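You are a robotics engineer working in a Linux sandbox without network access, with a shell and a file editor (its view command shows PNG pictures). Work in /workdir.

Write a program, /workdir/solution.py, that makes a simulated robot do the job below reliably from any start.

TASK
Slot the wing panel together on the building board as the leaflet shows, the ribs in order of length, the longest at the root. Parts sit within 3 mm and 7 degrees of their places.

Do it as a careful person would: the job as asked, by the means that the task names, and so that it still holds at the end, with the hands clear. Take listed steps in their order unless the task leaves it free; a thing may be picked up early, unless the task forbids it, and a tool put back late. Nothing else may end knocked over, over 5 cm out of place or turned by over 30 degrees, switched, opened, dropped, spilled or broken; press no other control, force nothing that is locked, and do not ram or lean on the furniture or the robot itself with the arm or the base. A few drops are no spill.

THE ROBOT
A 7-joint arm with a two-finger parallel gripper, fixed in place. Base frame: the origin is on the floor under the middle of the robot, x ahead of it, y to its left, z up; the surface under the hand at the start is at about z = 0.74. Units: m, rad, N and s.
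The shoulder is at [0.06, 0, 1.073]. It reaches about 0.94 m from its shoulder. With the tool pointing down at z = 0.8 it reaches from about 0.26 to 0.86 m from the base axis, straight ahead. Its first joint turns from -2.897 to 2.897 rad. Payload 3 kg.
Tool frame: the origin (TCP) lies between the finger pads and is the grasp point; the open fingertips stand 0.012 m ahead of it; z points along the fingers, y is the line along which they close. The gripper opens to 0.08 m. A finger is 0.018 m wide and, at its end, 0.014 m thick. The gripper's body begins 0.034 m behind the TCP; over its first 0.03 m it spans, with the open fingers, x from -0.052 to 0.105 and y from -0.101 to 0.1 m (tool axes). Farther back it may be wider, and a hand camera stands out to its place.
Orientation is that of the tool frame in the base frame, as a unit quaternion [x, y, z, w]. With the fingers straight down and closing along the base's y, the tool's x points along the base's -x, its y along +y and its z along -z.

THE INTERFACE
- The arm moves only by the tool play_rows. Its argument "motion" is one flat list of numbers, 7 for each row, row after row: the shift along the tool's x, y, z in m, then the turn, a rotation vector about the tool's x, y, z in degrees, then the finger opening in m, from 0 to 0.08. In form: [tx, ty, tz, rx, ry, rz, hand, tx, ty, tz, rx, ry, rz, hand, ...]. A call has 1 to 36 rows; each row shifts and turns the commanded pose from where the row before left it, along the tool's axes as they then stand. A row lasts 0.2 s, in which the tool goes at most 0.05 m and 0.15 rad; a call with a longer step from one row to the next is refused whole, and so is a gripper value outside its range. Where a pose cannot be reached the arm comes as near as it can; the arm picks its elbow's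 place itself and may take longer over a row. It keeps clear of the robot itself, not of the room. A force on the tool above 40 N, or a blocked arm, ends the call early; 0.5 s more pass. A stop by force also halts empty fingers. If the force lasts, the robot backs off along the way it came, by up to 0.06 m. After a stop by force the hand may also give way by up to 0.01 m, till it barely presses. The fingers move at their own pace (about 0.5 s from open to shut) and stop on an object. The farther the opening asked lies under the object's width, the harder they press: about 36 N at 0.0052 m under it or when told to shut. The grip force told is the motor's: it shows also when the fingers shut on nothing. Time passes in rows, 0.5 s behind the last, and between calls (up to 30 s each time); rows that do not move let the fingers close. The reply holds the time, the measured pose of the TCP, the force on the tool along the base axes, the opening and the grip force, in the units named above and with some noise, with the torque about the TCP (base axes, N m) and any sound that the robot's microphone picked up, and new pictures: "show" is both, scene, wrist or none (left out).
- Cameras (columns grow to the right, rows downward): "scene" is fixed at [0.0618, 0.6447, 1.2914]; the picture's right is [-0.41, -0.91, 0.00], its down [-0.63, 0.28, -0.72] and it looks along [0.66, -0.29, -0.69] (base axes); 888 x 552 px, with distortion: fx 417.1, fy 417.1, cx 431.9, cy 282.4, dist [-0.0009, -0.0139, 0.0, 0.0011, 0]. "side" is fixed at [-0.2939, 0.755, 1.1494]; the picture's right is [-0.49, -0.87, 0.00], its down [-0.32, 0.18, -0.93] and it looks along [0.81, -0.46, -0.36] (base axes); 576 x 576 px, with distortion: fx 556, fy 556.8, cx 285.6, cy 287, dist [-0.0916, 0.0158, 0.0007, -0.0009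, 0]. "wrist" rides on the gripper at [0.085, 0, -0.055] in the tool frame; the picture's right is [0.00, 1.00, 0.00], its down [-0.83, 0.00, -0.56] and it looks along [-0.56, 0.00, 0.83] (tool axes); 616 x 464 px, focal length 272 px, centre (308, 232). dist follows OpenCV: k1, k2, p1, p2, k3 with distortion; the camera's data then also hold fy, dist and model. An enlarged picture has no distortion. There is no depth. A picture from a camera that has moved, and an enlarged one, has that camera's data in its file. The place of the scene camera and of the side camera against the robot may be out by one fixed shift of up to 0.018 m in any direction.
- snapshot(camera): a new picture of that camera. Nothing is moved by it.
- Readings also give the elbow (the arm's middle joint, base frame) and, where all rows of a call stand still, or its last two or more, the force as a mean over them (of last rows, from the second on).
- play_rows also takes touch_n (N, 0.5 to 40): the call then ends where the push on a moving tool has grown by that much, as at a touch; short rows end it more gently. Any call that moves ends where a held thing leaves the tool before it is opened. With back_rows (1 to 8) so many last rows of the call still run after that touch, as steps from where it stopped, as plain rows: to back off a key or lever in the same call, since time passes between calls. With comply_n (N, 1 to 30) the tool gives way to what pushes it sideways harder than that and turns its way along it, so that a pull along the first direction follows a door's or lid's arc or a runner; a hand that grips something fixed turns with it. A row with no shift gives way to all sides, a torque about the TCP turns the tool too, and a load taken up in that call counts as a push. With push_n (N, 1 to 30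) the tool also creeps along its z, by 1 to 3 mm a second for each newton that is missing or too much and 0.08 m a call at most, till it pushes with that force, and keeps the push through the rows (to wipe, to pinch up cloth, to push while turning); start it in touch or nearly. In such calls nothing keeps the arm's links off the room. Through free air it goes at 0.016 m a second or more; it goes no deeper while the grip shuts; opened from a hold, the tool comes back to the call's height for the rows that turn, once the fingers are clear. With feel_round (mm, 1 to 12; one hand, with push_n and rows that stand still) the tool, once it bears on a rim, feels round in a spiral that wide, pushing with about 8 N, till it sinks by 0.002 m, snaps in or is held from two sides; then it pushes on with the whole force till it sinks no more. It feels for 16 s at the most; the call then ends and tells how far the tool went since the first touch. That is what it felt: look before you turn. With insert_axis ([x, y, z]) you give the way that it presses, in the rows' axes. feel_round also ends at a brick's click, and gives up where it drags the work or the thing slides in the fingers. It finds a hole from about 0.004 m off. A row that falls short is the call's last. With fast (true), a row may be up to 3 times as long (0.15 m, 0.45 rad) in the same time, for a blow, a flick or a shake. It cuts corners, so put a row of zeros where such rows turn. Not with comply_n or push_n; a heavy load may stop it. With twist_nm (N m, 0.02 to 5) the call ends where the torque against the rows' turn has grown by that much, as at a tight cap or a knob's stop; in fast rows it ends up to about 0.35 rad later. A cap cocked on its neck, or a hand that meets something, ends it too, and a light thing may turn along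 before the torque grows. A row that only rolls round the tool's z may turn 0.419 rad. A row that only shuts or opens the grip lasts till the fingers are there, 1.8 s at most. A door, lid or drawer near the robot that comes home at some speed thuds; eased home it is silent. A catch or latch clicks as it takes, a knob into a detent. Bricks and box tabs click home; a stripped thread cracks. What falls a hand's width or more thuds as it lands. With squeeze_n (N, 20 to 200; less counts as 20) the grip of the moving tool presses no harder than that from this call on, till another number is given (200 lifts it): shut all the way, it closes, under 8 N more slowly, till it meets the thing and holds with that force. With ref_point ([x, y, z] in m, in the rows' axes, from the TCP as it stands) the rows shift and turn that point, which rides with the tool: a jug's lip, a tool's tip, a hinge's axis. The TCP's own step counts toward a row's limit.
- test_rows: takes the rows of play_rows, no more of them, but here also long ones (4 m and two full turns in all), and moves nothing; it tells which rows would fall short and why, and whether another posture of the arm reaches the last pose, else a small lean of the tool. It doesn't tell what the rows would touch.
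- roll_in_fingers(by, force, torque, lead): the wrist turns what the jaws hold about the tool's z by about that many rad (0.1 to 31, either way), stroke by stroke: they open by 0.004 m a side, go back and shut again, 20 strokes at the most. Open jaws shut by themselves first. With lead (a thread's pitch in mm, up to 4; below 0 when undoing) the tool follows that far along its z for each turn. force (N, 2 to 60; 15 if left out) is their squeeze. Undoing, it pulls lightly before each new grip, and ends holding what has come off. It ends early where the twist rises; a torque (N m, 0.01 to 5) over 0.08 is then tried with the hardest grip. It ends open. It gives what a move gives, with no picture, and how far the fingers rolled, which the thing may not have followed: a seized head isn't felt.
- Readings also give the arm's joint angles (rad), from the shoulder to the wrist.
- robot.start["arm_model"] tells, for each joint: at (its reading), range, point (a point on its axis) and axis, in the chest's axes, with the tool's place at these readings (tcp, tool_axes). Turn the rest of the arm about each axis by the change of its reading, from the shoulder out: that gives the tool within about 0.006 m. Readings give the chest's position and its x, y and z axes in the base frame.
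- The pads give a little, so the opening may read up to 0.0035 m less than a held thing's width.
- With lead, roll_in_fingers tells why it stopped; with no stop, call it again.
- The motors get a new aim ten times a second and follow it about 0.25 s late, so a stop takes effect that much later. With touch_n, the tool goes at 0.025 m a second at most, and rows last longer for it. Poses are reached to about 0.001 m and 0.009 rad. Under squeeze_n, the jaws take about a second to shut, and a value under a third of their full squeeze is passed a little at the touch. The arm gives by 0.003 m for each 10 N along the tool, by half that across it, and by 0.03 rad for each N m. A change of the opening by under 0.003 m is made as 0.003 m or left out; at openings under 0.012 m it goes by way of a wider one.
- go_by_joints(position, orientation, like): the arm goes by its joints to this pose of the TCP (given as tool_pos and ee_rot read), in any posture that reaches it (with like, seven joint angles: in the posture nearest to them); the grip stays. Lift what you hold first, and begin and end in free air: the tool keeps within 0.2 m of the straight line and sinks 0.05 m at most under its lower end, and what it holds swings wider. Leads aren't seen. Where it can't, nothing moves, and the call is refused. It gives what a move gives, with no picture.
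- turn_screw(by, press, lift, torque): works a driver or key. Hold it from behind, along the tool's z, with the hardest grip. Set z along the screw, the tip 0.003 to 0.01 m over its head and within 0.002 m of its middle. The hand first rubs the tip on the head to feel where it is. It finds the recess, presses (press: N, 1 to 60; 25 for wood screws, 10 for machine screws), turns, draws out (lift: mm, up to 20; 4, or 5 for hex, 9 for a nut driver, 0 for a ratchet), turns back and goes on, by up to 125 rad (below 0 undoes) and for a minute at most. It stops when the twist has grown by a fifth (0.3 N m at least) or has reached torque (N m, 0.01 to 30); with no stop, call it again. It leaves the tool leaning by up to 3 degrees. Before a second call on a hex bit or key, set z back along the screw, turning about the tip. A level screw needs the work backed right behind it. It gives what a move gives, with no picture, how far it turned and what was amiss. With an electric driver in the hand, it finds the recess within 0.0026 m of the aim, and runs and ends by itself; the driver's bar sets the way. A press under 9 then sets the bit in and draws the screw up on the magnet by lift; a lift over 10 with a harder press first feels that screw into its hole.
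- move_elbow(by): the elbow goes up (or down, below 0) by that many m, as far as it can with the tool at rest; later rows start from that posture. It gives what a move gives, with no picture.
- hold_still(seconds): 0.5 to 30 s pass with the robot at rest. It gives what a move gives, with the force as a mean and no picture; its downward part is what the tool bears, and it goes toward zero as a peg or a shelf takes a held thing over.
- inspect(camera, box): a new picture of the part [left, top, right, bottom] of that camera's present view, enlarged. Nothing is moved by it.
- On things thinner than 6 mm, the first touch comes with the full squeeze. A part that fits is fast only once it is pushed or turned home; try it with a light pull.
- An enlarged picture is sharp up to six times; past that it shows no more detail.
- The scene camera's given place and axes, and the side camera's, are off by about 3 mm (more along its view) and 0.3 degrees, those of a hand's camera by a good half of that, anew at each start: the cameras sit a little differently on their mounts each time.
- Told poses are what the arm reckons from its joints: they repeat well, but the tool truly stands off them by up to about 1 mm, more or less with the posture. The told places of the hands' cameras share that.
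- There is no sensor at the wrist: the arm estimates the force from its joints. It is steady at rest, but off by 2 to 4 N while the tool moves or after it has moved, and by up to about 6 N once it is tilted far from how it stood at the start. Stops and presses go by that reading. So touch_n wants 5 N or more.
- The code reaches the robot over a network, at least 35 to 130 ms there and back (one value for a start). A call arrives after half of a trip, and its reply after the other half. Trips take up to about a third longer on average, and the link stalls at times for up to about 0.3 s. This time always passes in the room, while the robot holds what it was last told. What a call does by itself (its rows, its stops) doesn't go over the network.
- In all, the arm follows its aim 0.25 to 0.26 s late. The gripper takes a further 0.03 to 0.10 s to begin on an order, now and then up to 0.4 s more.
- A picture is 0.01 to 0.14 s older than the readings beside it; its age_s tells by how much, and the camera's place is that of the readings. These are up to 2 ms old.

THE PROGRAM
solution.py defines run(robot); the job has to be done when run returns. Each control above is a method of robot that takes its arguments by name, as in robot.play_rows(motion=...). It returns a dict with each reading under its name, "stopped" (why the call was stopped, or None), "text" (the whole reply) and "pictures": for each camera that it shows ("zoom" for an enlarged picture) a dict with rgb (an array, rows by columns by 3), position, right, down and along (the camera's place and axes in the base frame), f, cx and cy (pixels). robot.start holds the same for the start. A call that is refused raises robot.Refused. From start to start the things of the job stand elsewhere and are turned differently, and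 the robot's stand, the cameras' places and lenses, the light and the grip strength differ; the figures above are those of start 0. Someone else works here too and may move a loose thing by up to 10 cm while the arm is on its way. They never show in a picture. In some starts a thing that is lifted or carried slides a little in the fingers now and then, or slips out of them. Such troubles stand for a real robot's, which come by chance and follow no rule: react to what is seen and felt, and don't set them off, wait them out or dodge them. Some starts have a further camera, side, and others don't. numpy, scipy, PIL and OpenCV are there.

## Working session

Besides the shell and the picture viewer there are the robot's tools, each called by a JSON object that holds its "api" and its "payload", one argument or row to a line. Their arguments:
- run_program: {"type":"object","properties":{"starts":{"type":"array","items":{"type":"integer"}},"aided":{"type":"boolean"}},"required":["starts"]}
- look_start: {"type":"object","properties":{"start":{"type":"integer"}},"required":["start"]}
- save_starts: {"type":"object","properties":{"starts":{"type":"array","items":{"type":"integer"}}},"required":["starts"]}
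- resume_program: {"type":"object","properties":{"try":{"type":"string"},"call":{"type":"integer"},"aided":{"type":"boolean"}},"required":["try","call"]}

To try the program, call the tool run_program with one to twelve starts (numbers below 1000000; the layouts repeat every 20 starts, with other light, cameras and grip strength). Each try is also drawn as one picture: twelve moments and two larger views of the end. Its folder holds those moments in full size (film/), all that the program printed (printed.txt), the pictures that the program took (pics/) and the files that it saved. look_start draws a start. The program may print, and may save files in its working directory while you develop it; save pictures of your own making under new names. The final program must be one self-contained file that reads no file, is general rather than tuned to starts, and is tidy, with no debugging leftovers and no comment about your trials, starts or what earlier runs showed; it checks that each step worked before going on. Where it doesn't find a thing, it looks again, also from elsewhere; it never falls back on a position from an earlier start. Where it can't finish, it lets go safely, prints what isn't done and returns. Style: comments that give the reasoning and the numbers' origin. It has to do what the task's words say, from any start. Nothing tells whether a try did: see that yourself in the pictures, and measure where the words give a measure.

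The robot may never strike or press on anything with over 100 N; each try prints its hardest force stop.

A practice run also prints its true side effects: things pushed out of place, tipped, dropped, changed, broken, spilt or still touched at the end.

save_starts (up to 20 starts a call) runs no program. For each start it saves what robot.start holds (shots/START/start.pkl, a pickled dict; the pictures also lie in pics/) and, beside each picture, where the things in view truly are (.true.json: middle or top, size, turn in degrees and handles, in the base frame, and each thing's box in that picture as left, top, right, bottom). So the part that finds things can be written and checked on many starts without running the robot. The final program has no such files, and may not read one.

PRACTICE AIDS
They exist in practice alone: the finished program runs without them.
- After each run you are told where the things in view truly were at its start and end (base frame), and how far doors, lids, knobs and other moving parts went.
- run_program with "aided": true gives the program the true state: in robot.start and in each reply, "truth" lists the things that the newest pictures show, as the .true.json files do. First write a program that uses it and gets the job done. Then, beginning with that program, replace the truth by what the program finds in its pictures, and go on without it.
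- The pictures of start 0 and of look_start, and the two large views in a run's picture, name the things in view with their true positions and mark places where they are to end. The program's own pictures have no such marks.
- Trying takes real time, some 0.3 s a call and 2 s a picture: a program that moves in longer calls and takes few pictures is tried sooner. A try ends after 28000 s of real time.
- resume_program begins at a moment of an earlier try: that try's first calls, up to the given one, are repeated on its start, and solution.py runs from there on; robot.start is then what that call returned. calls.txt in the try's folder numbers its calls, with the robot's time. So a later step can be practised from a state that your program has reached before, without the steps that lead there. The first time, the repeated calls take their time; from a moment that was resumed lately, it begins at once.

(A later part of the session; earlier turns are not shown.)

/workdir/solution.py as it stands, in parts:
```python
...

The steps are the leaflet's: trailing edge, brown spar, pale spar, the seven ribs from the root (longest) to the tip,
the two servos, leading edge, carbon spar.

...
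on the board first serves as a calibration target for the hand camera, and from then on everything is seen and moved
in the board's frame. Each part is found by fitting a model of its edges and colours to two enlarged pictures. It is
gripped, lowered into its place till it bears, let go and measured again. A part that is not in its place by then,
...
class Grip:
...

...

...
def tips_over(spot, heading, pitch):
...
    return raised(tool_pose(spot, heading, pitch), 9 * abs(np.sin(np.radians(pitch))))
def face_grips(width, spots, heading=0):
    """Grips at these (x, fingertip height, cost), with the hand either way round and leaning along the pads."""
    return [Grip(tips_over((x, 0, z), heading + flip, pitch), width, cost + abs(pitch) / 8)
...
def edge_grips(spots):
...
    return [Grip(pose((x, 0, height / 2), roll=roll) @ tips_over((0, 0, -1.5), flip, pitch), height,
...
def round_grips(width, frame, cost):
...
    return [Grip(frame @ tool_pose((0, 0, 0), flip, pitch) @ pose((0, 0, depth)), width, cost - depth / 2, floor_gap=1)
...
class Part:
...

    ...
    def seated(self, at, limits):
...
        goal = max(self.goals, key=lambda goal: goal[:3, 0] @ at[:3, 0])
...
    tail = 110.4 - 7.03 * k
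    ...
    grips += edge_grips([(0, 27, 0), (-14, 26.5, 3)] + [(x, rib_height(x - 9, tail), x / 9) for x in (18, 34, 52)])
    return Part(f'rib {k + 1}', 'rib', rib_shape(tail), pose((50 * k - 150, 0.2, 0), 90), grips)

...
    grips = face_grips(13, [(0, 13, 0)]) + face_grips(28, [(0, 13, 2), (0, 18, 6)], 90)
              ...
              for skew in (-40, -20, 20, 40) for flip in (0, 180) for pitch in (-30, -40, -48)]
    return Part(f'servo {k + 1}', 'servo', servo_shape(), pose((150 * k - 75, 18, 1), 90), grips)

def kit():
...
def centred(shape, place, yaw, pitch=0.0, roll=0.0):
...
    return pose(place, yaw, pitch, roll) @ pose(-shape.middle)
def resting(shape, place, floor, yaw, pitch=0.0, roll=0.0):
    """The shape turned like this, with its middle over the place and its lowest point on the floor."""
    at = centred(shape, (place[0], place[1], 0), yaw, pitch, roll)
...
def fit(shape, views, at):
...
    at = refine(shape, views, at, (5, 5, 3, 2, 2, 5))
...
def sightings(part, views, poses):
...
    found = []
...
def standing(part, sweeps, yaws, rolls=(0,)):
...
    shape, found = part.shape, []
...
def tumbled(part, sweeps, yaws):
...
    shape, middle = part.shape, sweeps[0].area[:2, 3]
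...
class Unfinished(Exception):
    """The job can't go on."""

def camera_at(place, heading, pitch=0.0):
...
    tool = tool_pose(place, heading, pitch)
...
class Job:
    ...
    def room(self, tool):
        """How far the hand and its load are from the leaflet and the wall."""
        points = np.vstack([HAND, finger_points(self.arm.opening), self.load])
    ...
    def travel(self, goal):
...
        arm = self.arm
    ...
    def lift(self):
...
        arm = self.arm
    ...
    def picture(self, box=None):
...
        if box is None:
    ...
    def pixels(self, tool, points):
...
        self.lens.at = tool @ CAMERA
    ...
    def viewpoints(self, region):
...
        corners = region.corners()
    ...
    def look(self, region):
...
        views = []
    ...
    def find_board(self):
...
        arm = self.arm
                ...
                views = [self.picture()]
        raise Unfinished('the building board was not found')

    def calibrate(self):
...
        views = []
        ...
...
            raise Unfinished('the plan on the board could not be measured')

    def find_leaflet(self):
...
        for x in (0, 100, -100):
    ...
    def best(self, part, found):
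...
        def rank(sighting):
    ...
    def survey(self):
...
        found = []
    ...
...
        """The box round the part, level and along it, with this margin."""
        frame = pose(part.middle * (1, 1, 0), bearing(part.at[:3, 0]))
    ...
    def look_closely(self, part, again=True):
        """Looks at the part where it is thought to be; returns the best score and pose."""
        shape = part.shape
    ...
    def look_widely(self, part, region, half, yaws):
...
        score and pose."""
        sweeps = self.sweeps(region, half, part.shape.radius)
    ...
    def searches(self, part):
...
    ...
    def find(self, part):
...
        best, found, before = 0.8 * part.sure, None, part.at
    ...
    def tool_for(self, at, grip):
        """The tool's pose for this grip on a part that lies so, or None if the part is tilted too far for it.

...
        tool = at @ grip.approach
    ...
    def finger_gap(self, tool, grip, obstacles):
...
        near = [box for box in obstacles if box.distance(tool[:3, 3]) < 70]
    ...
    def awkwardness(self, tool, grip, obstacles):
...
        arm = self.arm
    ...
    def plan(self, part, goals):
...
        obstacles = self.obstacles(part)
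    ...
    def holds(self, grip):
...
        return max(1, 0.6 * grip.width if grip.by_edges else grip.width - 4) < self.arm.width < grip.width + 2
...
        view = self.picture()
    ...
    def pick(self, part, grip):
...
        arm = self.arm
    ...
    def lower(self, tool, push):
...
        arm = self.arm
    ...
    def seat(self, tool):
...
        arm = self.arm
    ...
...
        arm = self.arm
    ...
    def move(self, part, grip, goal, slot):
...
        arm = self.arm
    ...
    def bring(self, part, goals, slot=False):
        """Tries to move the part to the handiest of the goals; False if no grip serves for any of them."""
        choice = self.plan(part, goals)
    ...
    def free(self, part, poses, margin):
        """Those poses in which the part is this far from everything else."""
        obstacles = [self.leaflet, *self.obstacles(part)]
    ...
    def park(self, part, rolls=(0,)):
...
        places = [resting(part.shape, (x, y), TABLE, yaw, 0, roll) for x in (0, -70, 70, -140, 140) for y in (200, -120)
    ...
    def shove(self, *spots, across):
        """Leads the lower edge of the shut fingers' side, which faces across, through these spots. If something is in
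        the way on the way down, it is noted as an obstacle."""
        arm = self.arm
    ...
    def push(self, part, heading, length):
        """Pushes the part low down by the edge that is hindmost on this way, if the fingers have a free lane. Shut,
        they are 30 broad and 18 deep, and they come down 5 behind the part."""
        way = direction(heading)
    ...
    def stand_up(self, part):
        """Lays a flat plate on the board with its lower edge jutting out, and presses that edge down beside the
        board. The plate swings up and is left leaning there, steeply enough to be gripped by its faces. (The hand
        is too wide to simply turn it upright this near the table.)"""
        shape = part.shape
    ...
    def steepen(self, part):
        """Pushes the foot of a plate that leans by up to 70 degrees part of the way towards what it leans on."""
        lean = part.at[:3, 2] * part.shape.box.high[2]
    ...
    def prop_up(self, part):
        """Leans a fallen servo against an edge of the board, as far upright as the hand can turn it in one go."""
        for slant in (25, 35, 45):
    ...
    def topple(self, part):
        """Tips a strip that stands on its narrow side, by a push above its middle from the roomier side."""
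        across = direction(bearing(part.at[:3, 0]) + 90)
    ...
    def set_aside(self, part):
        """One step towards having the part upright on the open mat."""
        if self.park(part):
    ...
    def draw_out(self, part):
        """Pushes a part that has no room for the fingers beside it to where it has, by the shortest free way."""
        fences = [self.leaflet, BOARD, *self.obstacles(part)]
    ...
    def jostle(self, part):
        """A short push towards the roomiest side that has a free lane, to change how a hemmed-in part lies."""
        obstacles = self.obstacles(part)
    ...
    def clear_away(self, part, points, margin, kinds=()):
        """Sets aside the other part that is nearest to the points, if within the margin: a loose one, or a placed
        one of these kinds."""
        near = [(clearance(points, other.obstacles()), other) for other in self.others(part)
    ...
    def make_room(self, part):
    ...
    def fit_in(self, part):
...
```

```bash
    poses = np.tile(at, (len(depth), 1, 1))
    poses[:, :3, :3] = turns.as_matrix() @ at[:3, :3]
    poses[:, :3, 3] = middle + np.outer(depth, ray) - poses[:, :3, :3] @ shape.middle
    return poses[np.argmax(sum(sweep.scores_of(shape, at, poses) for sweep in sweeps))]
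E
cat > src/d_arm.py <<'E'


# ----------------------------------------------------------------------------------------------------------- The arm

DOWN = pose(pitch=180)
# The gripper's body, the camera and the wrist behind them, as points in the tool frame.
HAND = np.vstack([Box(-52, 35, -101, 101, -110, -34).skin(15), Box(35, 110, -25, 25, -80, -34).skin(15),
                  Box(-60, 60, -60, 60, -300, -110).skin(40)])
FINGER_SKIN = np.vstack([box.skin(3.8) for box in finger_boxes(0)[:3]])


def tool_pose(place, heading, pitch=0.0, roll=0.0):
    """The tool with its fingers down and its camera looking towards the heading."""
    return pose(place, heading, pitch, roll) @ DOWN


def finger_points(opening):
    one = FINGER_SKIN + (0, opening / 2, 0)
    return np.vstack([one, one * (1, -1, 1)])


class Arm:
    """Moves the tool to poses given in the board frame."""

    def __init__(self, robot):
        self.robot = robot
        self.reply = robot.start
        self.opening = 80.0     # what the fingers are told
        self.board = np.eye(4)  # the board's pose in the base frame
        self.aim = self.told()  # the commanded pose in the base frame, from which rows count
        model = robot.start['arm_model']
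        points = 1000 * np.array(model['point'])  # the second, fourth and sixth are shoulder, elbow and wrist
        self.shoulder_in_base = 1000 * np.array(robot.start['chest position']) + points[1]
        self.span = norm(points[3] - points[1]) + norm(points[5] - points[3])
        to_wrist = points[5] - 1000 * np.array(model['tcp'])
        axis = np.array(model['axis'][6])
        self.wrist_back = abs(to_wrist @ axis)
        self.wrist_aside = norm(np.cross(to_wrist, axis))

    def told(self):
        """The tool's measured pose in the base frame."""
        matrix = pose(1000 * np.array(self.reply['tool_pos']))
        matrix[:3, :3] = Rotation.from_quat(self.reply['ee_rot']).as_matrix()
        return matrix

    @property
    def tool(self):
        return inv(self.board) @ self.told()

    @property
    def shoulder(self):
        return apply(inv(self.board), self.shoulder_in_base)

    @property
    def width(self):
        return 1000 * self.reply['grip_width']

    def numbers(self, tool):
        """Place, heading, pitch and roll, with the heading on the side that the last joint can reach."""
        heading, pitch, roll = angles(tool @ DOWN)
        middle = self.easy_heading(tool[:3, 3])
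        return np.array([*tool[:3, 3], middle + (heading - middle + 180) % 360 - 180, pitch, roll])

    def easy_heading(self, place):
        """The heading with the last joint in the middle of its range; the hand is mounted 45 degrees round."""
        return bearing(place - self.shoulder) + 45

    def twist(self, tool):
        return self.numbers(tool)[3] - self.easy_heading(tool[:3, 3])

    def slack(self, tool):
        """How far the arm could still stretch at this pose."""
        axis = tool[:3, 2]
        out = tool[:3, 3] - self.wrist_back * axis - self.shoulder
        return self.span - norm(out - self.wrist_aside * unit(out - axis * (out @ axis)))

    def reaches(self, tool, spare=10):
        """Not too far, well within the last joint's 166 degrees, and outside the reach's inner limit."""
        wrist = tool[:3, 3] - self.wrist_back * tool[:3, 2]
        return self.slack(tool) > spare and abs(self.twist(tool)) < 150 and norm((wrist - self.shoulder)[:2]) > 250

    def play(self, rows, **options):
        """Plays the rows, 36 to a call; False if they were stopped."""
        for first in range(0, len(rows), 36):
            motion = [float(value) for row in rows[first:first + 36] for value in row]
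            self.reply = self.robot.play_rows(motion=motion, **options)
            if self.reply['stopped']:
                return False
        return True

    def rest(self, count):
        return [[0] * 6 + [self.opening / 1000]] * count

    def path(self, goals, step):
        """Poses from the present aim through the goals, at most step and 7 degrees apart (a row may have 50 mm and
        8.6 degrees)."""
        poses, start = [], self.numbers(inv(self.board) @ self.aim)
        for goal in map(self.numbers, goals):
            count = int(max(norm(goal[:3] - start[:3]) / step, np.abs(goal[3:] - start[3:]).sum() / 7)) + 1
            poses += [tool_pose(n[:3], *n[3:]) for n in np.linspace(start, goal, count + 1)[1:]]
            start = goal
        return poses

    def go(self, *goals, step=40.0, still=0, **options):
        """Moves through the goals, by step in each row, then rests for still rows; False if it didn't get there."""
        rows, last = [], inv(self.board) @ self.aim
        for tool in self.path(goals, step):
            move = inv(last) @ tool
            turn = Rotation.from_matrix(move[:3, :3]).as_rotvec(degrees=True)
            rows.append([*move[:3, 3] / 1000, *turn, self.opening / 1000])
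            last = tool
        done = self.play(rows + self.rest(still), **options)
        self.aim = self.board @ last
        done = done and norm(self.tool[:3, 3] - last[:3, 3]) < 4
        self.trim(0.4 if done else 1.0)
        return done

    def trim(self, share):
        """Draws the reckoned aim towards the measured pose. The robot doesn't tell its commanded pose: after a stop
        that is about the measured one, and otherwise a share keeps drift out without copying the arm's lag."""
        error = inv(self.aim) @ self.told()
        self.aim = self.aim @ nudge(share * np.r_[error[:3, 3], Rotation.from_matrix(error[:3, :3]).as_rotvec()])

    def grip(self, opening):
        """Opens or shuts the fingers; a stop by force halts them, so it is then asked again."""
        self.opening = opening
        for _ in range(3):
            if self.play(self.rest(3)):
                return
            self.trim(1.0)

    def raise_elbow(self):
        """The elbow wanders sideways over many moves, which the third joint shows; up top it is clear of things."""
        if abs(self.reply['joint angles'][2]) > 0.25:
            self.reply = self.robot.move_elbow(by=0.2)
            self.trim(1.0)
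E
python3 - <<'E'
import pickle,glob
s=pickle.load(open(sorted(glob.glob('/workdir/shots/*/start.pkl'))[0],'rb'));print(s['arm_model']['range'])
E
```

```text
[[-2.86234, 2.86234], [-1.72788, 1.72788], [-2.86234, 2.86234], [0.10472, 3.03687], [-2.86234, 2.86234], [-0.57596, 3.12414], [-3.64774, 2.07694]]
```

```bash
cd /workdir && cat > src/e_parts.py <<'E'


# --------------------------------------------------------------------------------------------------------- The parts

class Grip:
    """A way to hold a part, given as the fingertips' pose in the part's frame and the width between the pads.

    cost ranks the grips, the lowest first. by_edges marks one across a plate that lies flat. With skew, the fingers
    come down turned by that much and square the part up as they shut. floor_gap is the least room that the fingers
    need over the table or board; below 0, they may be aimed at it and stop there by touch."""

    def __init__(self, tips, width, cost, by_edges=False, skew=0, floor_gap=-1.5):
        self.at = tips @ pose((0, 0, -TIP))
        self.approach = pose(yaw=skew) @ self.at
        self.width, self.cost, self.by_edges, self.floor_gap = width, cost, by_edges, floor_gap


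PITCHES = (0, -8, 8, -15, 15, -22, -30, -40)  # leans of the hand; a far place is only reached with a strong one


def tips_over(spot, heading, pitch):
    """The fingertips with their lowest corner, 9 from their middle, at the spot's height."""
    return raised(tool_pose(spot, heading, pitch), 9 * abs(np.sin(np.radians(pitch))))


def face_grips(width, spots, heading=0):
    """Grips at these (x, fingertip height, cost), with the hand either way round and leaning along the pads."""
    return [Grip(tips_over((x, 0, z), heading + flip, pitch), width, cost + abs(pitch) / 8)
            for x, z, cost in spots for flip in (0, 180) for pitch in PITCHES]


def edge_grips(spots):
    """Grips on a 3 thick plate that lies on either face, at these (x, the plate's height there, cost)."""
    return [Grip(pose((x, 0, height / 2), roll=roll) @ tips_over((0, 0, -1.5), flip, pitch), height,
                 cost + abs(pitch) / 8, by_edges=True)
            for x, height, cost in spots for roll in (90, -90) for flip in (0, 180) for pitch in PITCHES[:5]]


def round_grips(width, frame, cost):
    """Grips that close along the frame's y, from every side of that line and reaching a little past it."""
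    return [Grip(frame @ tool_pose((0, 0, 0), flip, pitch) @ pose((0, 0, depth)), width, cost - depth / 2, floor_gap=1)
            for flip in (0, 180) for pitch in range(0, 360, 10) for depth in (5, 3, 1)]


class Part:
    """A part of the kit, its place in the panel (target) and what is known of it. yaws and rolls are the turns
    that leave it the same."""

    def __init__(self, name, kind, shape, target, grips, yaws=(0,), rolls=(0,)):
        self.name, self.kind, self.shape, self.target, self.grips = name, kind, shape, target, grips
        self.goals = [target @ pose(yaw=yaw) for yaw in yaws]
        self.rolls = [pose(shape.middle, roll=roll) @ pose(-shape.middle) for roll in rolls]
        # The score from which a sighting is trusted. A spar's fine notches blur, so it scores low even when right;
        # a servo is so boxy that it scores fairly well in wrong attitudes too.
        self.sure = {'strip': 0.8, 'spar': 0.66, 'rib': 0.75, 'servo': 0.92}[kind]
        self.side = {'rib': 1, 'servo': 0}.get(kind, -1)  # its rack is past the tip (1) or the root (-1), or none
        self.family = [self]   # the parts that it could be mistaken for
        self.at = None         # where it was last seen or left
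        self.missed_at = None  # where the last look before a grip didn't bear that out
        self.dropped = self.placed = False

    @property
    def middle(self):
        return apply(self.at, self.shape.middle)

    def right_way_up(self, at):
        return max((at @ roll for roll in self.rolls), key=lambda same: same[2, 2])

    def obstacles(self):
        at = self.target if self.placed else self.at
        return [box.placed(at) for box in self.shape.solids or [self.shape.box]]

    def seated(self, at, limits):
        """Whether this pose is within the limits of the part's place: sideways at its middle, in height at its worst
        corner, and in degrees."""
        goal = max(self.goals, key=lambda goal: goal[:3, 0] @ at[:3, 0])
        corners = self.shape.box.corners() * (1, 0, 1)
        errors = apply(at, corners) - apply(goal, corners)
        angle = Rotation.from_matrix((inv(goal) @ at)[:3, :3]).magnitude()
        return bool(np.less([norm(errors.mean(0)[:2]), np.abs(errors[:, 2]).max(), np.degrees(angle)], limits).all())


# Places and costs for holding a long part: near its middle it hangs level and is pushed home evenly.
ALONG = [(x, abs(x) / 30 + max(0, abs(x) - 75) / 5) for x in (0, 25, -25, 50, -50, 75, -75, 100, -100, 140, -140)]


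def make_strip(name, shape, target, tip, rolls):
    """tip is the fingertips' height on the strip: as low as what lies under its place allows, for a firm hold."""
    grips = face_grips(2 * shape.box.high[1], [(x, tip, cost) for x, cost in ALONG])
    return Part(name, 'strip', shape, target, grips, (0, 180), rolls)


def make_spar(name, shape, target, tip):
    """Held low by its faces, or else above the board's guides; lying flat, by its edges."""
    grips = face_grips(3, [(x, z, cost + extra) for x, cost in ALONG for z, extra in ((tip, 0), (10.5, 6))])
    grips += edge_grips([(x, shape.box.high[2], abs(x) / 30) for x in (25, -25, 0, 100, -100, 135, -135)])
    return Part(name, 'spar', shape, target, grips, (0, 180))


def make_rib(k):
    """The k-th rib from the root. They stand 50 apart, and each is 7.03 shorter as the trailing edge slants by 8
    degrees. The best hold is midway between the two spars, where the fingers fit and the push goes into both."""
    tail = 110.4 - 7.03 * k
    grips = face_grips(3, [(18, 11, 0), (18, 14, 3), (-16, 12, 5), (52, 9, 5)])
    grips += edge_grips([(0, 27, 0), (-14, 26.5, 3)] + [(x, rib_height(x - 9, tail), x / 9) for x in (18, 34, 52)])
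    return Part(f'rib {k + 1}', 'rib', rib_shape(tail), pose((50 * k - 150, 0.2, 0), 90), grips)


def make_servo(k):
    """It hangs by its tabs in the spars' wide notches, with the horn towards the trailing edge. It is held above the
    tabs; a fallen one by whichever of its three widths is free, and one at the limit of the reach askew."""
    grips = face_grips(13, [(0, 13, 0)]) + face_grips(28, [(0, 13, 2), (0, 18, 6)], 90)
    grips += round_grips(42, pose((0, 0, 11), 90), 14) + round_grips(13, pose((0, 0, 14)), 14)
    grips += round_grips(29.6, pose((4, 0, 14.8), roll=90), 20)
    grips += [Grip(tips_over((0, 0, 11), flip, pitch), 13, 25, skew=skew)
              for skew in (-40, -20, 20, 40) for flip in (0, 180) for pitch in (-30, -40, -48)]
    return Part(f'servo {k + 1}', 'servo', servo_shape(), pose((150 * k - 75, 18, 1), 90), grips)


def kit():
    """The parts in the order of the leaflet's steps, with their places on the plan."""
    ribs = [make_rib(k) for k in range(7)]
    for rib in ribs:
        rib.family = ribs
    square = (0, 90, 180, 270)
    return [make_strip('trailing edge', strip_shape(16, 8, 'cream'), pose((0, 98.8, 0), -8), 0.5, (0, 180)),
            make_spar('brown spar', spar_shape(19, 9, 'brown'), pose((0, 0, 0)), 5),
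            make_spar('pale spar', spar_shape(15, 7, 'cream'), pose((0, 35.9, 0)), 4),
            *ribs, make_servo(0), make_servo(1),
            make_strip('leading edge', strip_shape(10, 10, 'red'), pose((0, -36.6, 3.8)), 0, square),
            make_strip('carbon spar', strip_shape(6, 6, 'black'), pose((0, 0.2, 20.8)), -0.3, square)]


def centred(shape, place, yaw, pitch=0.0, roll=0.0):
    """The shape turned like this, with its middle at the place."""
    return pose(place, yaw, pitch, roll) @ pose(-shape.middle)


def resting(shape, place, floor, yaw, pitch=0.0, roll=0.0):
    """The shape turned like this, with its middle over the place and its lowest point on the floor."""
    at = centred(shape, (place[0], place[1], 0), yaw, pitch, roll)
    return raised(at, floor - shape.box.placed(at).corners()[:, 2].min())


def fit(shape, views, at):
    """The score and the refined pose. One that is sunk in the table or the board by more than any measuring error
    scores nothing."""
    at = refine(shape, views, at, (5, 5, 3, 2, 2, 5))
    points = apply(at, shape.points)
    sunk = points[:, 2].min() < TABLE - 4 or BOARD.distance(points).min() < -3
    return 0 if sunk else verdict(*agreement(shape, views, at)), at


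def sightings(part, views, poses):
    """(score, pose, part) wherever the part shows near these poses. For a rib, all seven lengths are tried there,
    and the sighting is of the one that fits best."""
    found = []
    for guess in poses:
        score, at = fit(part.shape, views, guess)
        if score > 0.5 and not any(np.abs(at - seen).max() < 0.5 for _, seen, _ in found):
            rivals = [(*fit(other.shape, views, at), other) for other in part.family if other is not part]
            found.append(max([(score, at, part), *rivals], key=lambda sighting: sighting[0]))
    return found


def standing(part, sweeps, yaws, rolls=(0,)):
    """Sightings of the part level on the table, on a rack (2 to 4 under the board's top) or on the board. A long
    part may also have one end off its rack, which tilts it by 1.7 degrees."""
    shape, found = part.shape, []
    rests = [(TABLE, 0), (-3, 0), (0, 0)] + [(TABLE, tilt) for tilt in (-1.7, 1.7) if shape.radius > 100]
    for roll in rolls:
        seeds = [resting(shape, sweeps[0].area[:2, 3], floor, yaw, tilt, roll) for yaw in yaws for floor, tilt in rests]
        found += search(shape, sweeps, seeds, 6)
    return sightings(part, [sweep.view for sweep in sweeps], found)


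def tumbled(part, sweeps, yaws):
    """Sightings of a part that may lie in any way, near the table's height or on top of the panel. Each view alone
    tells where it could be in that picture; both together then tell how far off and how slanted."""
    shape, middle = part.shape, sweeps[0].area[:2, 3]
    rolls = (0, 30, -30, 90) if part.kind == 'strip' else range(-120, 121, 30)
    turns = [(pitch * shape.step, roll) for pitch in (0, -6, 6) for roll in rolls]
    turns += [(pitch, 0) for pitch in range(60, 301, 30) if part.kind == 'servo']
    seeds = [centred(shape, (*middle, height), yaw, *turn) for yaw in yaws for height in (-3, 18) for turn in turns]
    poses = []
    for sweep in sweeps:
        for at in attitudes(shape, sweep, seeds, 16):
            poses.append(in_depth(shape, sweeps, in_depth(shape, sweeps, at, sweep.view.place), sweep.view.place))
    return sightings(part, [sweep.view for sweep in sweeps], poses)
E
cat > src/f_job.py <<'E'


# ----------------------------------------------------------------------------------------------------------- The job

CAMERA = pose((85, 0, -55)) @ pose(yaw=90, roll=-34.2)  # the hand camera's stated pose on the tool
# Regions that together cover the mat round the board, each small enough for one sharp picture.
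STATIONS = [Box(-length, length, -width, width, TABLE, 25, pose((x, y, 0), yaw)) for x, y, yaw, length, width in (
    (-320, 95, 90, 205, 130), (0, 215, 0, 200, 75), (315, 195, 90, 100, 115), (315, -10, 90, 120, 115),
    (0, -95, 0, 200, 75))]
GROUND = [Box(-900, 900, -900, 900, -90, TABLE), Box(*BOARD.limits[:4], -90, 0)]
WALL = Box(520, 900, -900, 900, -90, 900)  # the bench ends at a wall past the rib racks
# The blocks on the board that hold the leading edge, the two spars and the trailing edge.
GUIDES = [Box(x - 8, x + 8, -half, half, 0, top, pose((0, y, 0), yaw)) for x in (-125, 125)
          for y, yaw, half, top in ((-45, 0, 2.5, 14), (0, 0, 6, 9), (36, 0, 6, 9), (98.8, -8, 13, 7))]
EDGES = (pose((0, BOARD.low[1], 0)), pose((0, BOARD.high[1], 0), 180))  # the board's long edges, y pointing inwards
MAT = Box(-400, 400, -140, 230, -90, 90)  # where a part may be pushed: short of the table's edge and the leaflet
PANEL = Box(-175, 175, -50, 135, 0, 32)
LEAFLET_LEAN = 26  # how far the leaflet's page leans back
# Limits for Part.seated. The task allows 3 mm and 7 degrees; the snug ones leave room for the measuring error.
SNUG, TOLERATED = (1.8, 1.6, 6), (2.6, 2.4, 7)
CARRY = 72  # the TCP's height on its way: a load hangs up to 35 under it, and the panel is up to 31 high
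# Pushes at which a move stops. The force reading is off by up to 4 N in motion, so a light touch is twice that.
LIGHT, MEDIUM, FIRM = 8, 10, 12


class Unfinished(Exception):
    """The job can't go on."""


def camera_at(place, heading, pitch=0.0):
    """The tool's pose that has the hand camera at this place."""
    tool = tool_pose(place, heading, pitch)
    return shifted(tool, -tool[:3, :3] @ CAMERA[:3, 3])


class Job:
    def __init__(self, robot):
        self.robot = robot
        self.arm = Arm(robot)
        self.mount = Mount(CAMERA)
        self.lens = View(robot.start['pictures']['wrist'])  # to work out what a picture would show
        self.parts = kit()
        # Until the leaflet has been seen, the hand keeps out of all the room behind the mat.
        self.leaflet = Box(-400, 400, 0, 60, 0, 300, pose((0, 240, TABLE), roll=-LEAFLET_LEAN))
        self.load = np.zeros((0, 3))  # points of the carried part in the tool frame
        self.fixtures = list(GUIDES)

    # Getting about and taking pictures

    def room(self, tool):
        """How far the hand and its load are from the leaflet and the wall."""
        points = np.vstack([HAND, finger_points(self.arm.opening), self.load])
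        return clearance(apply(tool, points), (self.leaflet, WALL))

    def travel(self, goal):
        """Goes to the goal at the carrying height or above. If the straight way passes within 15 of the leaflet or
        the wall, or out of reach, it goes by points that are drawn in from both."""
        arm = self.arm
        ends = [raised(tool, max(0, CARRY - tool[2, 3])) for tool in (arm.tool, goal)]
        drawn_in = [shifted(tool, np.minimum((330, 40, np.inf) - tool[:3, 3], 0)) for tool in ends]
        ways = [[ends[0], *via, ends[1], goal] for via in ([], drawn_in[:1], drawn_in[1:], drawn_in)]
        wanted = min(15, *(self.room(tool) - 1 for tool in ends))
        open_ways = (way for way in ways if all(self.room(tool) > wanted and arm.slack(tool) > 5
                                                for tool in arm.path(way[:-1], 40)[1:]))
        return arm.go(*next(open_ways, ways[-1]), still=1)

    def lift(self):
        """Draws the fingers straight up and out from between the parts."""
        arm = self.arm
        arm.go(raised(arm.tool, 25), raised(arm.tool, max(30, CARRY - arm.tool[2, 3])), step=15)

    def picture(self, box=None):
        """A view from the hand camera, whole or with this box of pixels enlarged."""
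        if box is None:
            picture = self.robot.snapshot(camera='wrist')['pictures']['wrist']
        else:
            picture = self.robot.inspect(camera='wrist', box=box)['pictures']['zoom']
        view = View(picture, self.arm.told()[:3, 3])
        view.at = inv(self.arm.board) @ self.mount.camera(view)
        view.prepare(self.mount.white, self.arm.tool, self.arm.width)
        return view

    def pixels(self, tool, points):
        """Where the points would show in the hand camera with the tool at this pose."""
        self.lens.at = tool @ CAMERA
        return self.lens.project(points)

    def viewpoints(self, region):
        """Two tool poses that show the region whole and above the fingers, which fill the picture's lower third.
        Near and broadside is best for detail, and up to 60 degrees apart for depth."""
        corners = region.corners()
        middle = corners.mean(0)
        options = []
        for turn, tilt in product(range(0, 360, 15), (35, 24, 12)):
            heading = bearing(region.at[:3, 0]) + turn
            ray = pose(yaw=heading, pitch=90 - tilt)[:3, 0]
            for distance in range(220, 480, 25):
                eye = middle - distance * ray
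                tool = camera_at(eye, heading)
                pixels = self.pixels(tool, corners)
                shown = self.lens.inside(pixels).all() and pixels[:, 1].max() < 1.35 * self.lens.centre[1]
                if shown and self.arm.reaches(tool, 25) and self.room(tool) > 30 and eye[1] < 300:  # not over the leaflet
                    end_on = np.cos(np.radians(turn)) ** 2
                    options.append((distance / 250 + 2 * end_on + abs(self.arm.twist(tool)) / 900, ray, tool))
                    break
        if not options:
            return []
        costs, rays, tools = map(np.array, zip(*options))
        apart = np.minimum(norm(rays - rays[:, None], axis=2), 1.05)
        pair = np.unravel_index(np.argmin(costs + costs[:, None] - 3 * apart), apart.shape)
        now = self.arm.numbers(self.arm.tool)[3]
        return sorted(tools[list(pair)], key=lambda tool: abs(self.arm.numbers(tool)[3] - now))

    def look(self, region):
        """Two enlarged views of the region, or none if the arm can't get them."""
        views = []
        if self.arm.tool[2, 3] < CARRY - 5:  # the fingers open wide only once they are above the parts
            self.arm.go(raised(self.arm.tool, CARRY - self.arm.tool[2, 3]))
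        self.arm.opening = 80
        for tool in self.viewpoints(region):
            self.travel(tool)
            self.arm.raise_elbow()
            pixels = np.clip(self.pixels(self.arm.tool, region.corners()), 0, self.lens.rgb.shape[1::-1])
            views.append(self.picture([int(value) for value in (*pixels.min(0), *pixels.max(0))]))
        return views

    def sweeps(self, region, half, margin):
        middle = region.corners().mean(0)
        area = pose(middle * (1, 1, 0), bearing(region.at[:3, 0]))
        return [Sweep(view, area, half, margin) for view in self.look(region)]

    # Finding the board, the leaflet and the parts

    def find_board(self):
        """Goes above what looks like the board and checks for the plan's lines. If they aren't there, it looks over
        the table from straight ahead, from the left and from the right."""
        arm = self.arm
        views = [View(self.robot.start['pictures'][camera]) for camera in ('wrist', 'scene')]
        for azimuth in (0, 50, -50, None):
            arm.board = rough_board(views, arm.shoulder_in_base)
            arm.go(camera_at((0, -60, 360), 90), still=2)
            view = self.picture()
            view.at = view.told
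            arm.board, lines = self.mount.calibrate([view], rough_board([view], arm.shoulder_in_base))
            if lines > 90:  # over a third of PLAN
                return
            if azimuth is not None:
                arm.board = np.eye(4)
                arm.go(tool_pose(400 * direction(azimuth) + (0, 0, BOARD_HEIGHT + 350), azimuth), still=2)
                views = [self.picture()]
        raise Unfinished('the building board was not found')

    def calibrate(self):
        """Pictures from three headings, near and far and with a lean tell the mount's error from the board's pose."""
        views = []
        for place, heading, pitch in (((0, -60, 300), 90, 0), ((-300, -80, 300), 90, 0), ((-200, 30, 220), 0, 0),
                                      ((-100, -67, 115), 90, 0), ((100, -67, 115), 90, 0), ((200, 30, 220), 180, 0),
                                      ((300, -80, 300), 90, 0), ((0, 20, 260), 90, 28)):
            tool = camera_at(place, heading, pitch)
            if self.arm.reaches(tool) and self.travel(tool):
                views.append(self.picture())
        self.arm.board, lines = self.mount.calibrate(views, self.arm.board)
        if lines < 400:  # not even two whole pictures' worth
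            raise Unfinished('the plan on the board could not be measured')

    def find_leaflet(self):
        """Narrows the keep-out behind the mat to the leaflet itself, which is 420 wide and 300 up its page."""
        for x in (0, 100, -100):
            self.travel(camera_at((x, 70, 320), 90))
            foot = leaflet_foot(self.picture())
            if foot is not None:
                self.leaflet = Box(-213, 213, 0, 60, 0, 300, foot @ pose(roll=-LEAFLET_LEAN))
                return

    def others(self, part):
        return [other for other in self.parts if other is not part and other.at is not None]

    def best(self, part, found):
        """The score and pose of the best sighting of this part that isn't just another part. A near tie goes to the
        expected pose: the edge of an end stop, say, can pass for the end of the strip beside it."""
        def rank(sighting):
            return -sighting[0] - 0.04 * (part.at is not None and alike(sighting[1], part.at))

        for score, at, seen in sorted(found, key=rank):
            points = apply(at, part.shape.points)
            if seen is part and all(np.mean(other.shape.box.placed(other.at).distance(points) < 1) < 0.5
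                                    for other in self.others(part)):
                return score, part.right_way_up(at)
        return 0, None

    def survey(self):
        """A first look round, so that the parts are known as obstacles too. On their racks they lie about square to
        the span; servos stand any way round, and either fits either place. What is missed is searched for later."""
        found = []
        for station in STATIONS:
            wanted = [part for part in self.parts if part.side in (0, np.sign(station.at[0, 3]))]
            sweeps = self.sweeps(station, station.high[:2], max(part.shape.radius for part in wanted))
            for part in wanted if sweeps else ():
                found += standing(part, sweeps, np.arange(*((80, 100) if part.side else (0, 360)), part.shape.step))
        for score, at, seen in sorted(found, key=lambda sighting: -sighting[0]):
            for part in self.parts:
                if part.at is None and (part is seen or part.kind == seen.kind == 'servo'):
                    part.at = self.best(part, [(score, at, part)])[1]

    @staticmethod
    def around(part, margin):
        """The box round the part, level and along it, with this margin."""
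        frame = pose(part.middle * (1, 1, 0), bearing(part.at[:3, 0]))
        corners = apply(inv(frame), part.shape.box.placed(part.at).corners())
        low, high = corners.min(0) - (margin, margin, 2), corners.max(0) + (margin, margin, 8)
        return Box(*np.c_[low, high].ravel(), frame)

    def look_closely(self, part, again=True):
        """Looks at the part where it is thought to be; returns the best score and pose."""
        shape = part.shape
        # The search is long lengthwise, as a part can be mistaken for itself a few notches along.
        sweeps = self.sweeps(self.around(part, 18), (max(14, 0.65 * shape.radius), 14), shape.radius)
        if not sweeps:
            return 0, None
        yaw, pitch, roll = angles(part.at)
        seeds = [centred(shape, part.middle + (0, 0, up), yaw + turn * shape.step, pitch + tilt * shape.step, roll)
                 for turn in range(-4, 5) for up, tilt in ((0, 0), (3, 0), (-3, 0), (7, 0), (3, 2), (3, -2))]
        poses = [part.at, *search(shape, sweeps, seeds, 3)]
        poses += [in_depth(shape, sweeps, at, sweep.view.place)
                  for sweep in sweeps for at in search(shape, [sweep], seeds[::6], 2)]
        found = sightings(part, [sweep.view for sweep in sweeps], poses)
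        if self.best(part, found)[0] < part.sure + 0.1:  # it may have fallen over, a servo facing any way
            turns = np.arange(55) if part.kind == 'servo' else np.arange(-3, 4)
            found += tumbled(part, sweeps, yaw + 1.5 * shape.step * turns)
        score, at = self.best(part, found)
        if again and at is not None and norm(apply(at, shape.middle) - part.middle) > 15:  # partly out of the picture
            part.at = at
            return self.look_closely(part, again=False)
        return score, at

    def look_widely(self, part, region, half, yaws):
        """Looks for the part level at any yaw and slanted at these, then closely at the best guess; returns the
        score and pose."""
        sweeps = self.sweeps(region, half, part.shape.radius)
        if not sweeps:
            return 0, None
        every_yaw = np.arange(0, 360 / len(part.goals), part.shape.step)
        _, at = self.best(part, standing(part, sweeps, every_yaw, (0, 90, -90)) + tumbled(part, sweeps, yaws))
        if at is None:
            return 0, None
        part.at = at
        return self.look_closely(part)

    def searches(self, part):
        """Results of ever wider looks: where the part should be, as far as a drop takes it, as far as someone may
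        have moved it (100), and then all over the mat and the board, the nearest region first."""
        step, last = 1.5 * part.shape.step, np.zeros(3)
        every_yaw = np.arange(0, 360 / len(part.goals), step)
        if part.at is not None:
            last, yaw = part.middle, bearing(part.at[:3, 0])
            near, wide = self.around(part, 55), self.around(part, 110)
            if not part.dropped:
                yield self.look_closely(part)
            yield self.look_widely(part, near, (55, 55), yaw + step * np.arange(-14, 15))
            yield self.look_widely(part, wide, (110, 110), every_yaw)
        for station in sorted([*STATIONS, BOARD], key=lambda station: station.distance(last)):
            yield self.look_widely(part, station, (station.high - station.low)[:2] / 2, every_yaw)

    def find(self, part):
        """Looks till the part is seen for sure, which takes less where it was expected. Failing that, the best
        fair sighting counts; False if there was none."""
        best, found, before = 0.8 * part.sure, None, part.at
        for score, at in self.searches(part):
            if score > best:
                best, found = score, at
                if score > part.sure * (0.85 if before is not None and alike(at, before) else 1):
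                    break
        part.at, part.dropped = before if found is None else found, False
        return found is not None

    # Choosing a grip

    def tool_for(self, at, grip):
        """The tool's pose for this grip on a part that lies so, or None if the part is tilted too far for it.

        The hand is 200 wide along the line of closing, so that line is kept level. The shutting pads right a thin
        part from about 45 degrees and a thick one from about 35."""
        tool = at @ grip.approach
        heading, pitch, roll = self.arm.numbers(tool)[3:]
        if tool[2, 2] > -0.55 or abs(roll) > (46 if grip.by_edges or grip.width <= 10 else 36):
            return None
        ahead = TIP - (1.5 if grip.by_edges else 5)  # where the pads meet the part; levelling turns about that point
        sink = grip.width / 2 * abs(tool[2, 1]) if grip.by_edges else 0  # down to a slanted plate's lower edge
        return tool_pose(apply(tool, (0, 0, ahead)) - (0, 0, sink), heading, pitch) @ pose((0, 0, -ahead))

    def obstacles(self, part):
        return self.fixtures + [box for other in self.others(part) for box in other.obstacles()]

    def finger_gap(self, tool, grip, obstacles):
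        """The room beside the fingers when they stand 1 off the part. What a flat plate lies on doesn't count."""
        near = [box for box in obstacles if box.distance(tool[:3, 3]) < 70]
        fingers = apply(raised(tool, 1.5 * grip.by_edges), finger_points(grip.width + 2))
        return clearance(fingers, [*near, self.leaflet])

    def awkwardness(self, tool, grip, obstacles):
        """Infinite if the tool can't stand so; else a cost, on the scale of Grip.cost, for little room round the
        fingers (under 4) or the hand (under 15), a stretched arm and a twisted wrist."""
        arm = self.arm
        if not arm.reaches(tool) or clearance(apply(tool, finger_points(grip.width + 5)), GROUND) < grip.floor_gap:
            return np.inf
        near = [box for box in obstacles if box.distance(tool[:3, 3]) < 130]
        hand = apply(tool, HAND)  # points 15 apart, so small things are given 5 more
        hand_gap = min(clearance(hand, near) - 5, clearance(hand, [*GROUND, self.leaflet, WALL]))
        gap = self.finger_gap(tool, grip, near)
        if hand_gap < 3 or gap < 0.5:
            return np.inf
        return (2 * max(0, 4 - gap) + max(0, 15 - hand_gap) / 3 + max(0, 40 - arm.slack(tool)) / 6
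                + max(0, abs(arm.twist(tool)) - 90) / 20)

    def plan(self, part, goals):
        """The grip and the goal that are handiest at both ends of the move, or None."""
        obstacles = self.obstacles(part)
        best, choice = np.inf, None
        for grip in sorted(part.grips, key=lambda grip: grip.cost):
            if grip.cost >= best:
                break
            pick = self.tool_for(part.at, grip)
            if pick is None:
                continue
            cost = grip.cost + self.awkwardness(pick, grip, obstacles)
            for goal in goals if cost < best else ():
                put = goal @ grip.at
                turn = abs(self.arm.numbers(put)[3] - self.arm.numbers(pick)[3])
                total = cost + turn / 200 + self.awkwardness(put, grip, obstacles)
                if total < best:
                    best, choice = total, (grip, goal)
        return choice

    # Moving a part

    def holds(self, grip):
        """Whether the opening fits the grip. The pads give by up to 3.5, and an edge grip may lie in a notch."""
        return max(1, 0.6 * grip.width if grip.by_edges else grip.width - 4) < self.arm.width < grip.width + 2

    def still_there(self, part, grip):
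        """A last look from just above the part. It corrects the pose across the part, where the fingers have least
        room, and shows whether the part has been moved. So close, the fingers may hide most of it: if the part has
        been found at the same spot again since this look last failed, that counts for more."""
        view = self.picture()
        at = refine(part.shape, [view], part.at, (0.5, 3, 0.5, 0.3, 0.2, 2))
        edges, colours = agreement(part.shape, [view], at, least=0)
        if edges > 0.35 and colours > 0.15 and self.tool_for(at, grip) is not None:
            part.at = at
        elif part.missed_at is None or not alike(part.missed_at, part.at):
            part.missed_at = part.at
            return False
        return True

    def pick(self, part, grip):
        """Brings the fingers down round the part and shuts them; True if they hold it."""
        arm = self.arm
        tool = self.tool_for(part.at, grip)
        # The fingers open by 3 a side, more for a part that stands askew between them, but less if room is short.
        slant = 0 if grip.by_edges else 26 * norm(np.cross(tool[:3, 1], (part.at @ grip.at)[:3, 1]))
        arm.opening = grip.width + min(6 + slant, 2 + self.finger_gap(tool, grip, self.obstacles(part)))
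        if not (self.travel(raised(tool, 40)) and self.still_there(part, grip)):
            return False
        tool = self.tool_for(part.at, grip)
        arm.go(raised(tool, 30), tool, step=10, touch_n=MEDIUM)
        if norm(arm.tool[:3, 3] - tool[:3, 3]) > 0.7:
            arm.go(tool, step=4, touch_n=MEDIUM)
        if arm.tool[2, 3] > tool[2, 3] + 1.5:  # a finger has landed on something
            return False
        if grip.by_edges:  # a flat plate is only 3 high, so the fingertips feel for what it lies on
            arm.go(tool @ pose((0, 0, 3)), step=1, touch_n=5)
        elif grip.width == 3 and abs(part.at[2, 1]) > 0.08:  # a plate that leans by 5 degrees is righted on its foot
            part.at = part.at @ pose(roll=-angles(part.at)[2])
            arm.go(tool @ pose((0, (inv(tool) @ part.at @ grip.at)[1, 3], 0)), step=2, touch_n=LIGHT)
        arm.grip(0)
        return self.holds(grip)

    def lower(self, tool, push):
        """Goes down to this pose or to a touch. A stop acts 0.25 s late, so the last 5 mm are a creep."""
        arm = self.arm
        if arm.tool[2, 3] < tool[2, 3] + 8 or arm.go(raised(tool, 5), step=4, touch_n=push):
            arm.go(tool, step=1.2, touch_n=push)

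    def seat(self, tool):
        """Presses the held part home, aiming 2 too deep as the arm gives by that much under a light push. If it
        bears too high, it sits on a notch's rim: the robot then feels round for the slot."""
        arm = self.arm
        for push in (LIGHT, FIRM):
            self.lower(raised(tool, -2), push)
            if arm.tool[2, 3] < tool[2, 3] + 1:
                return
        arm.play(arm.rest(3), push_n=FIRM, feel_round=3, insert_axis=[float(v) for v in -arm.tool[2, :3]])
        arm.trim(1.0)
        # The spiral ends anywhere in the slot's play, so the part is eased back to the middle, one axis at a time.
        off = tool[:3, 3] - arm.tool[:3, 3]
        arm.go(shifted(arm.tool, off * (1, 0, 0)), shifted(arm.tool, off * (1, 1, 0)), step=1, touch_n=6)

    def carry(self, part, grip, goal, slot):
        """Takes the held part to the goal, or sets it down where the way was stopped, and notes where it is."""
        arm = self.arm
        # The pads centre the part between them; along them it stays where the arm happened to take it.
        miss = (inv(arm.tool) @ part.at @ grip.approach)[:3, 3]
        held = pose(miss * (1, 0, not grip.by_edges)) @ inv(grip.at)
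        self.load = apply(held, part.shape.box.skin(20))
        put = goal @ inv(held)
        above = raised(put, max(PANEL.high[2] + 2 - goal[2, 3], 15))
        arrived = (arm.go(raised(arm.tool, 20), step=10) and self.travel(raised(above, 5)) and arm.go(above)
                   and self.holds(grip))
        if arrived and slot:
            self.seat(put)
        elif self.holds(grip):
            self.lower(put if arrived else raised(arm.tool, -100), LIGHT)
        part.dropped = not self.holds(grip)
        part.at = arm.tool @ held
        if part.dropped:  # it will be somewhere under the hand
            part.at = raised(part.at, 8 - part.middle[2])
        self.load = np.zeros((0, 3))

    def move(self, part, grip, goal, slot):
        """One try at taking the part to the goal; it ends with the hand empty and above the parts."""
        arm = self.arm
        if self.pick(part, grip):
            self.carry(part, grip, goal, slot)
        else:  # the next try should rather take hold elsewhere
            for other in part.grips:
                other.cost += 4 * (other.width == grip.width and norm(other.at[:3, 3] - grip.at[:3, 3]) < 9)
        if self.holds(grip):  # the push is taken off first, or the hand would spring down as it opens
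            arm.go(raised(arm.tool, 0.8))
        arm.grip(max(grip.width + 4, 8))
        self.lift()

    def bring(self, part, goals, slot=False):
        """Tries to move the part to the handiest of the goals; False if no grip serves for any of them."""
        choice = self.plan(part, goals)
        if choice:
            self.move(part, *choice, slot)
        return bool(choice)

    # Dealing with a part that no grip takes straight to its place. Each of these steps returns whether it could be
    # tried; the next look tells what came of it.

    def free(self, part, poses, margin):
        """Those poses in which the part is this far from everything else."""
        obstacles = [self.leaflet, *self.obstacles(part)]
        return [at for at in poses if clearance(apply(at, part.shape.points), obstacles) > margin]

    def park(self, part, rolls=(0,)):
        """Sets the part down on the mat, 60 before or behind the board, with room for a finger all round."""
        places = [resting(part.shape, (x, y), TABLE, yaw, 0, roll) for x in (0, -70, 70, -140, 140) for y in (200, -120)
                  for yaw in range(0, 360, 90 if part.kind == 'servo' else 180) for roll in rolls]
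        return self.bring(part, self.free(part, places, 22))

    def shove(self, *spots, across):
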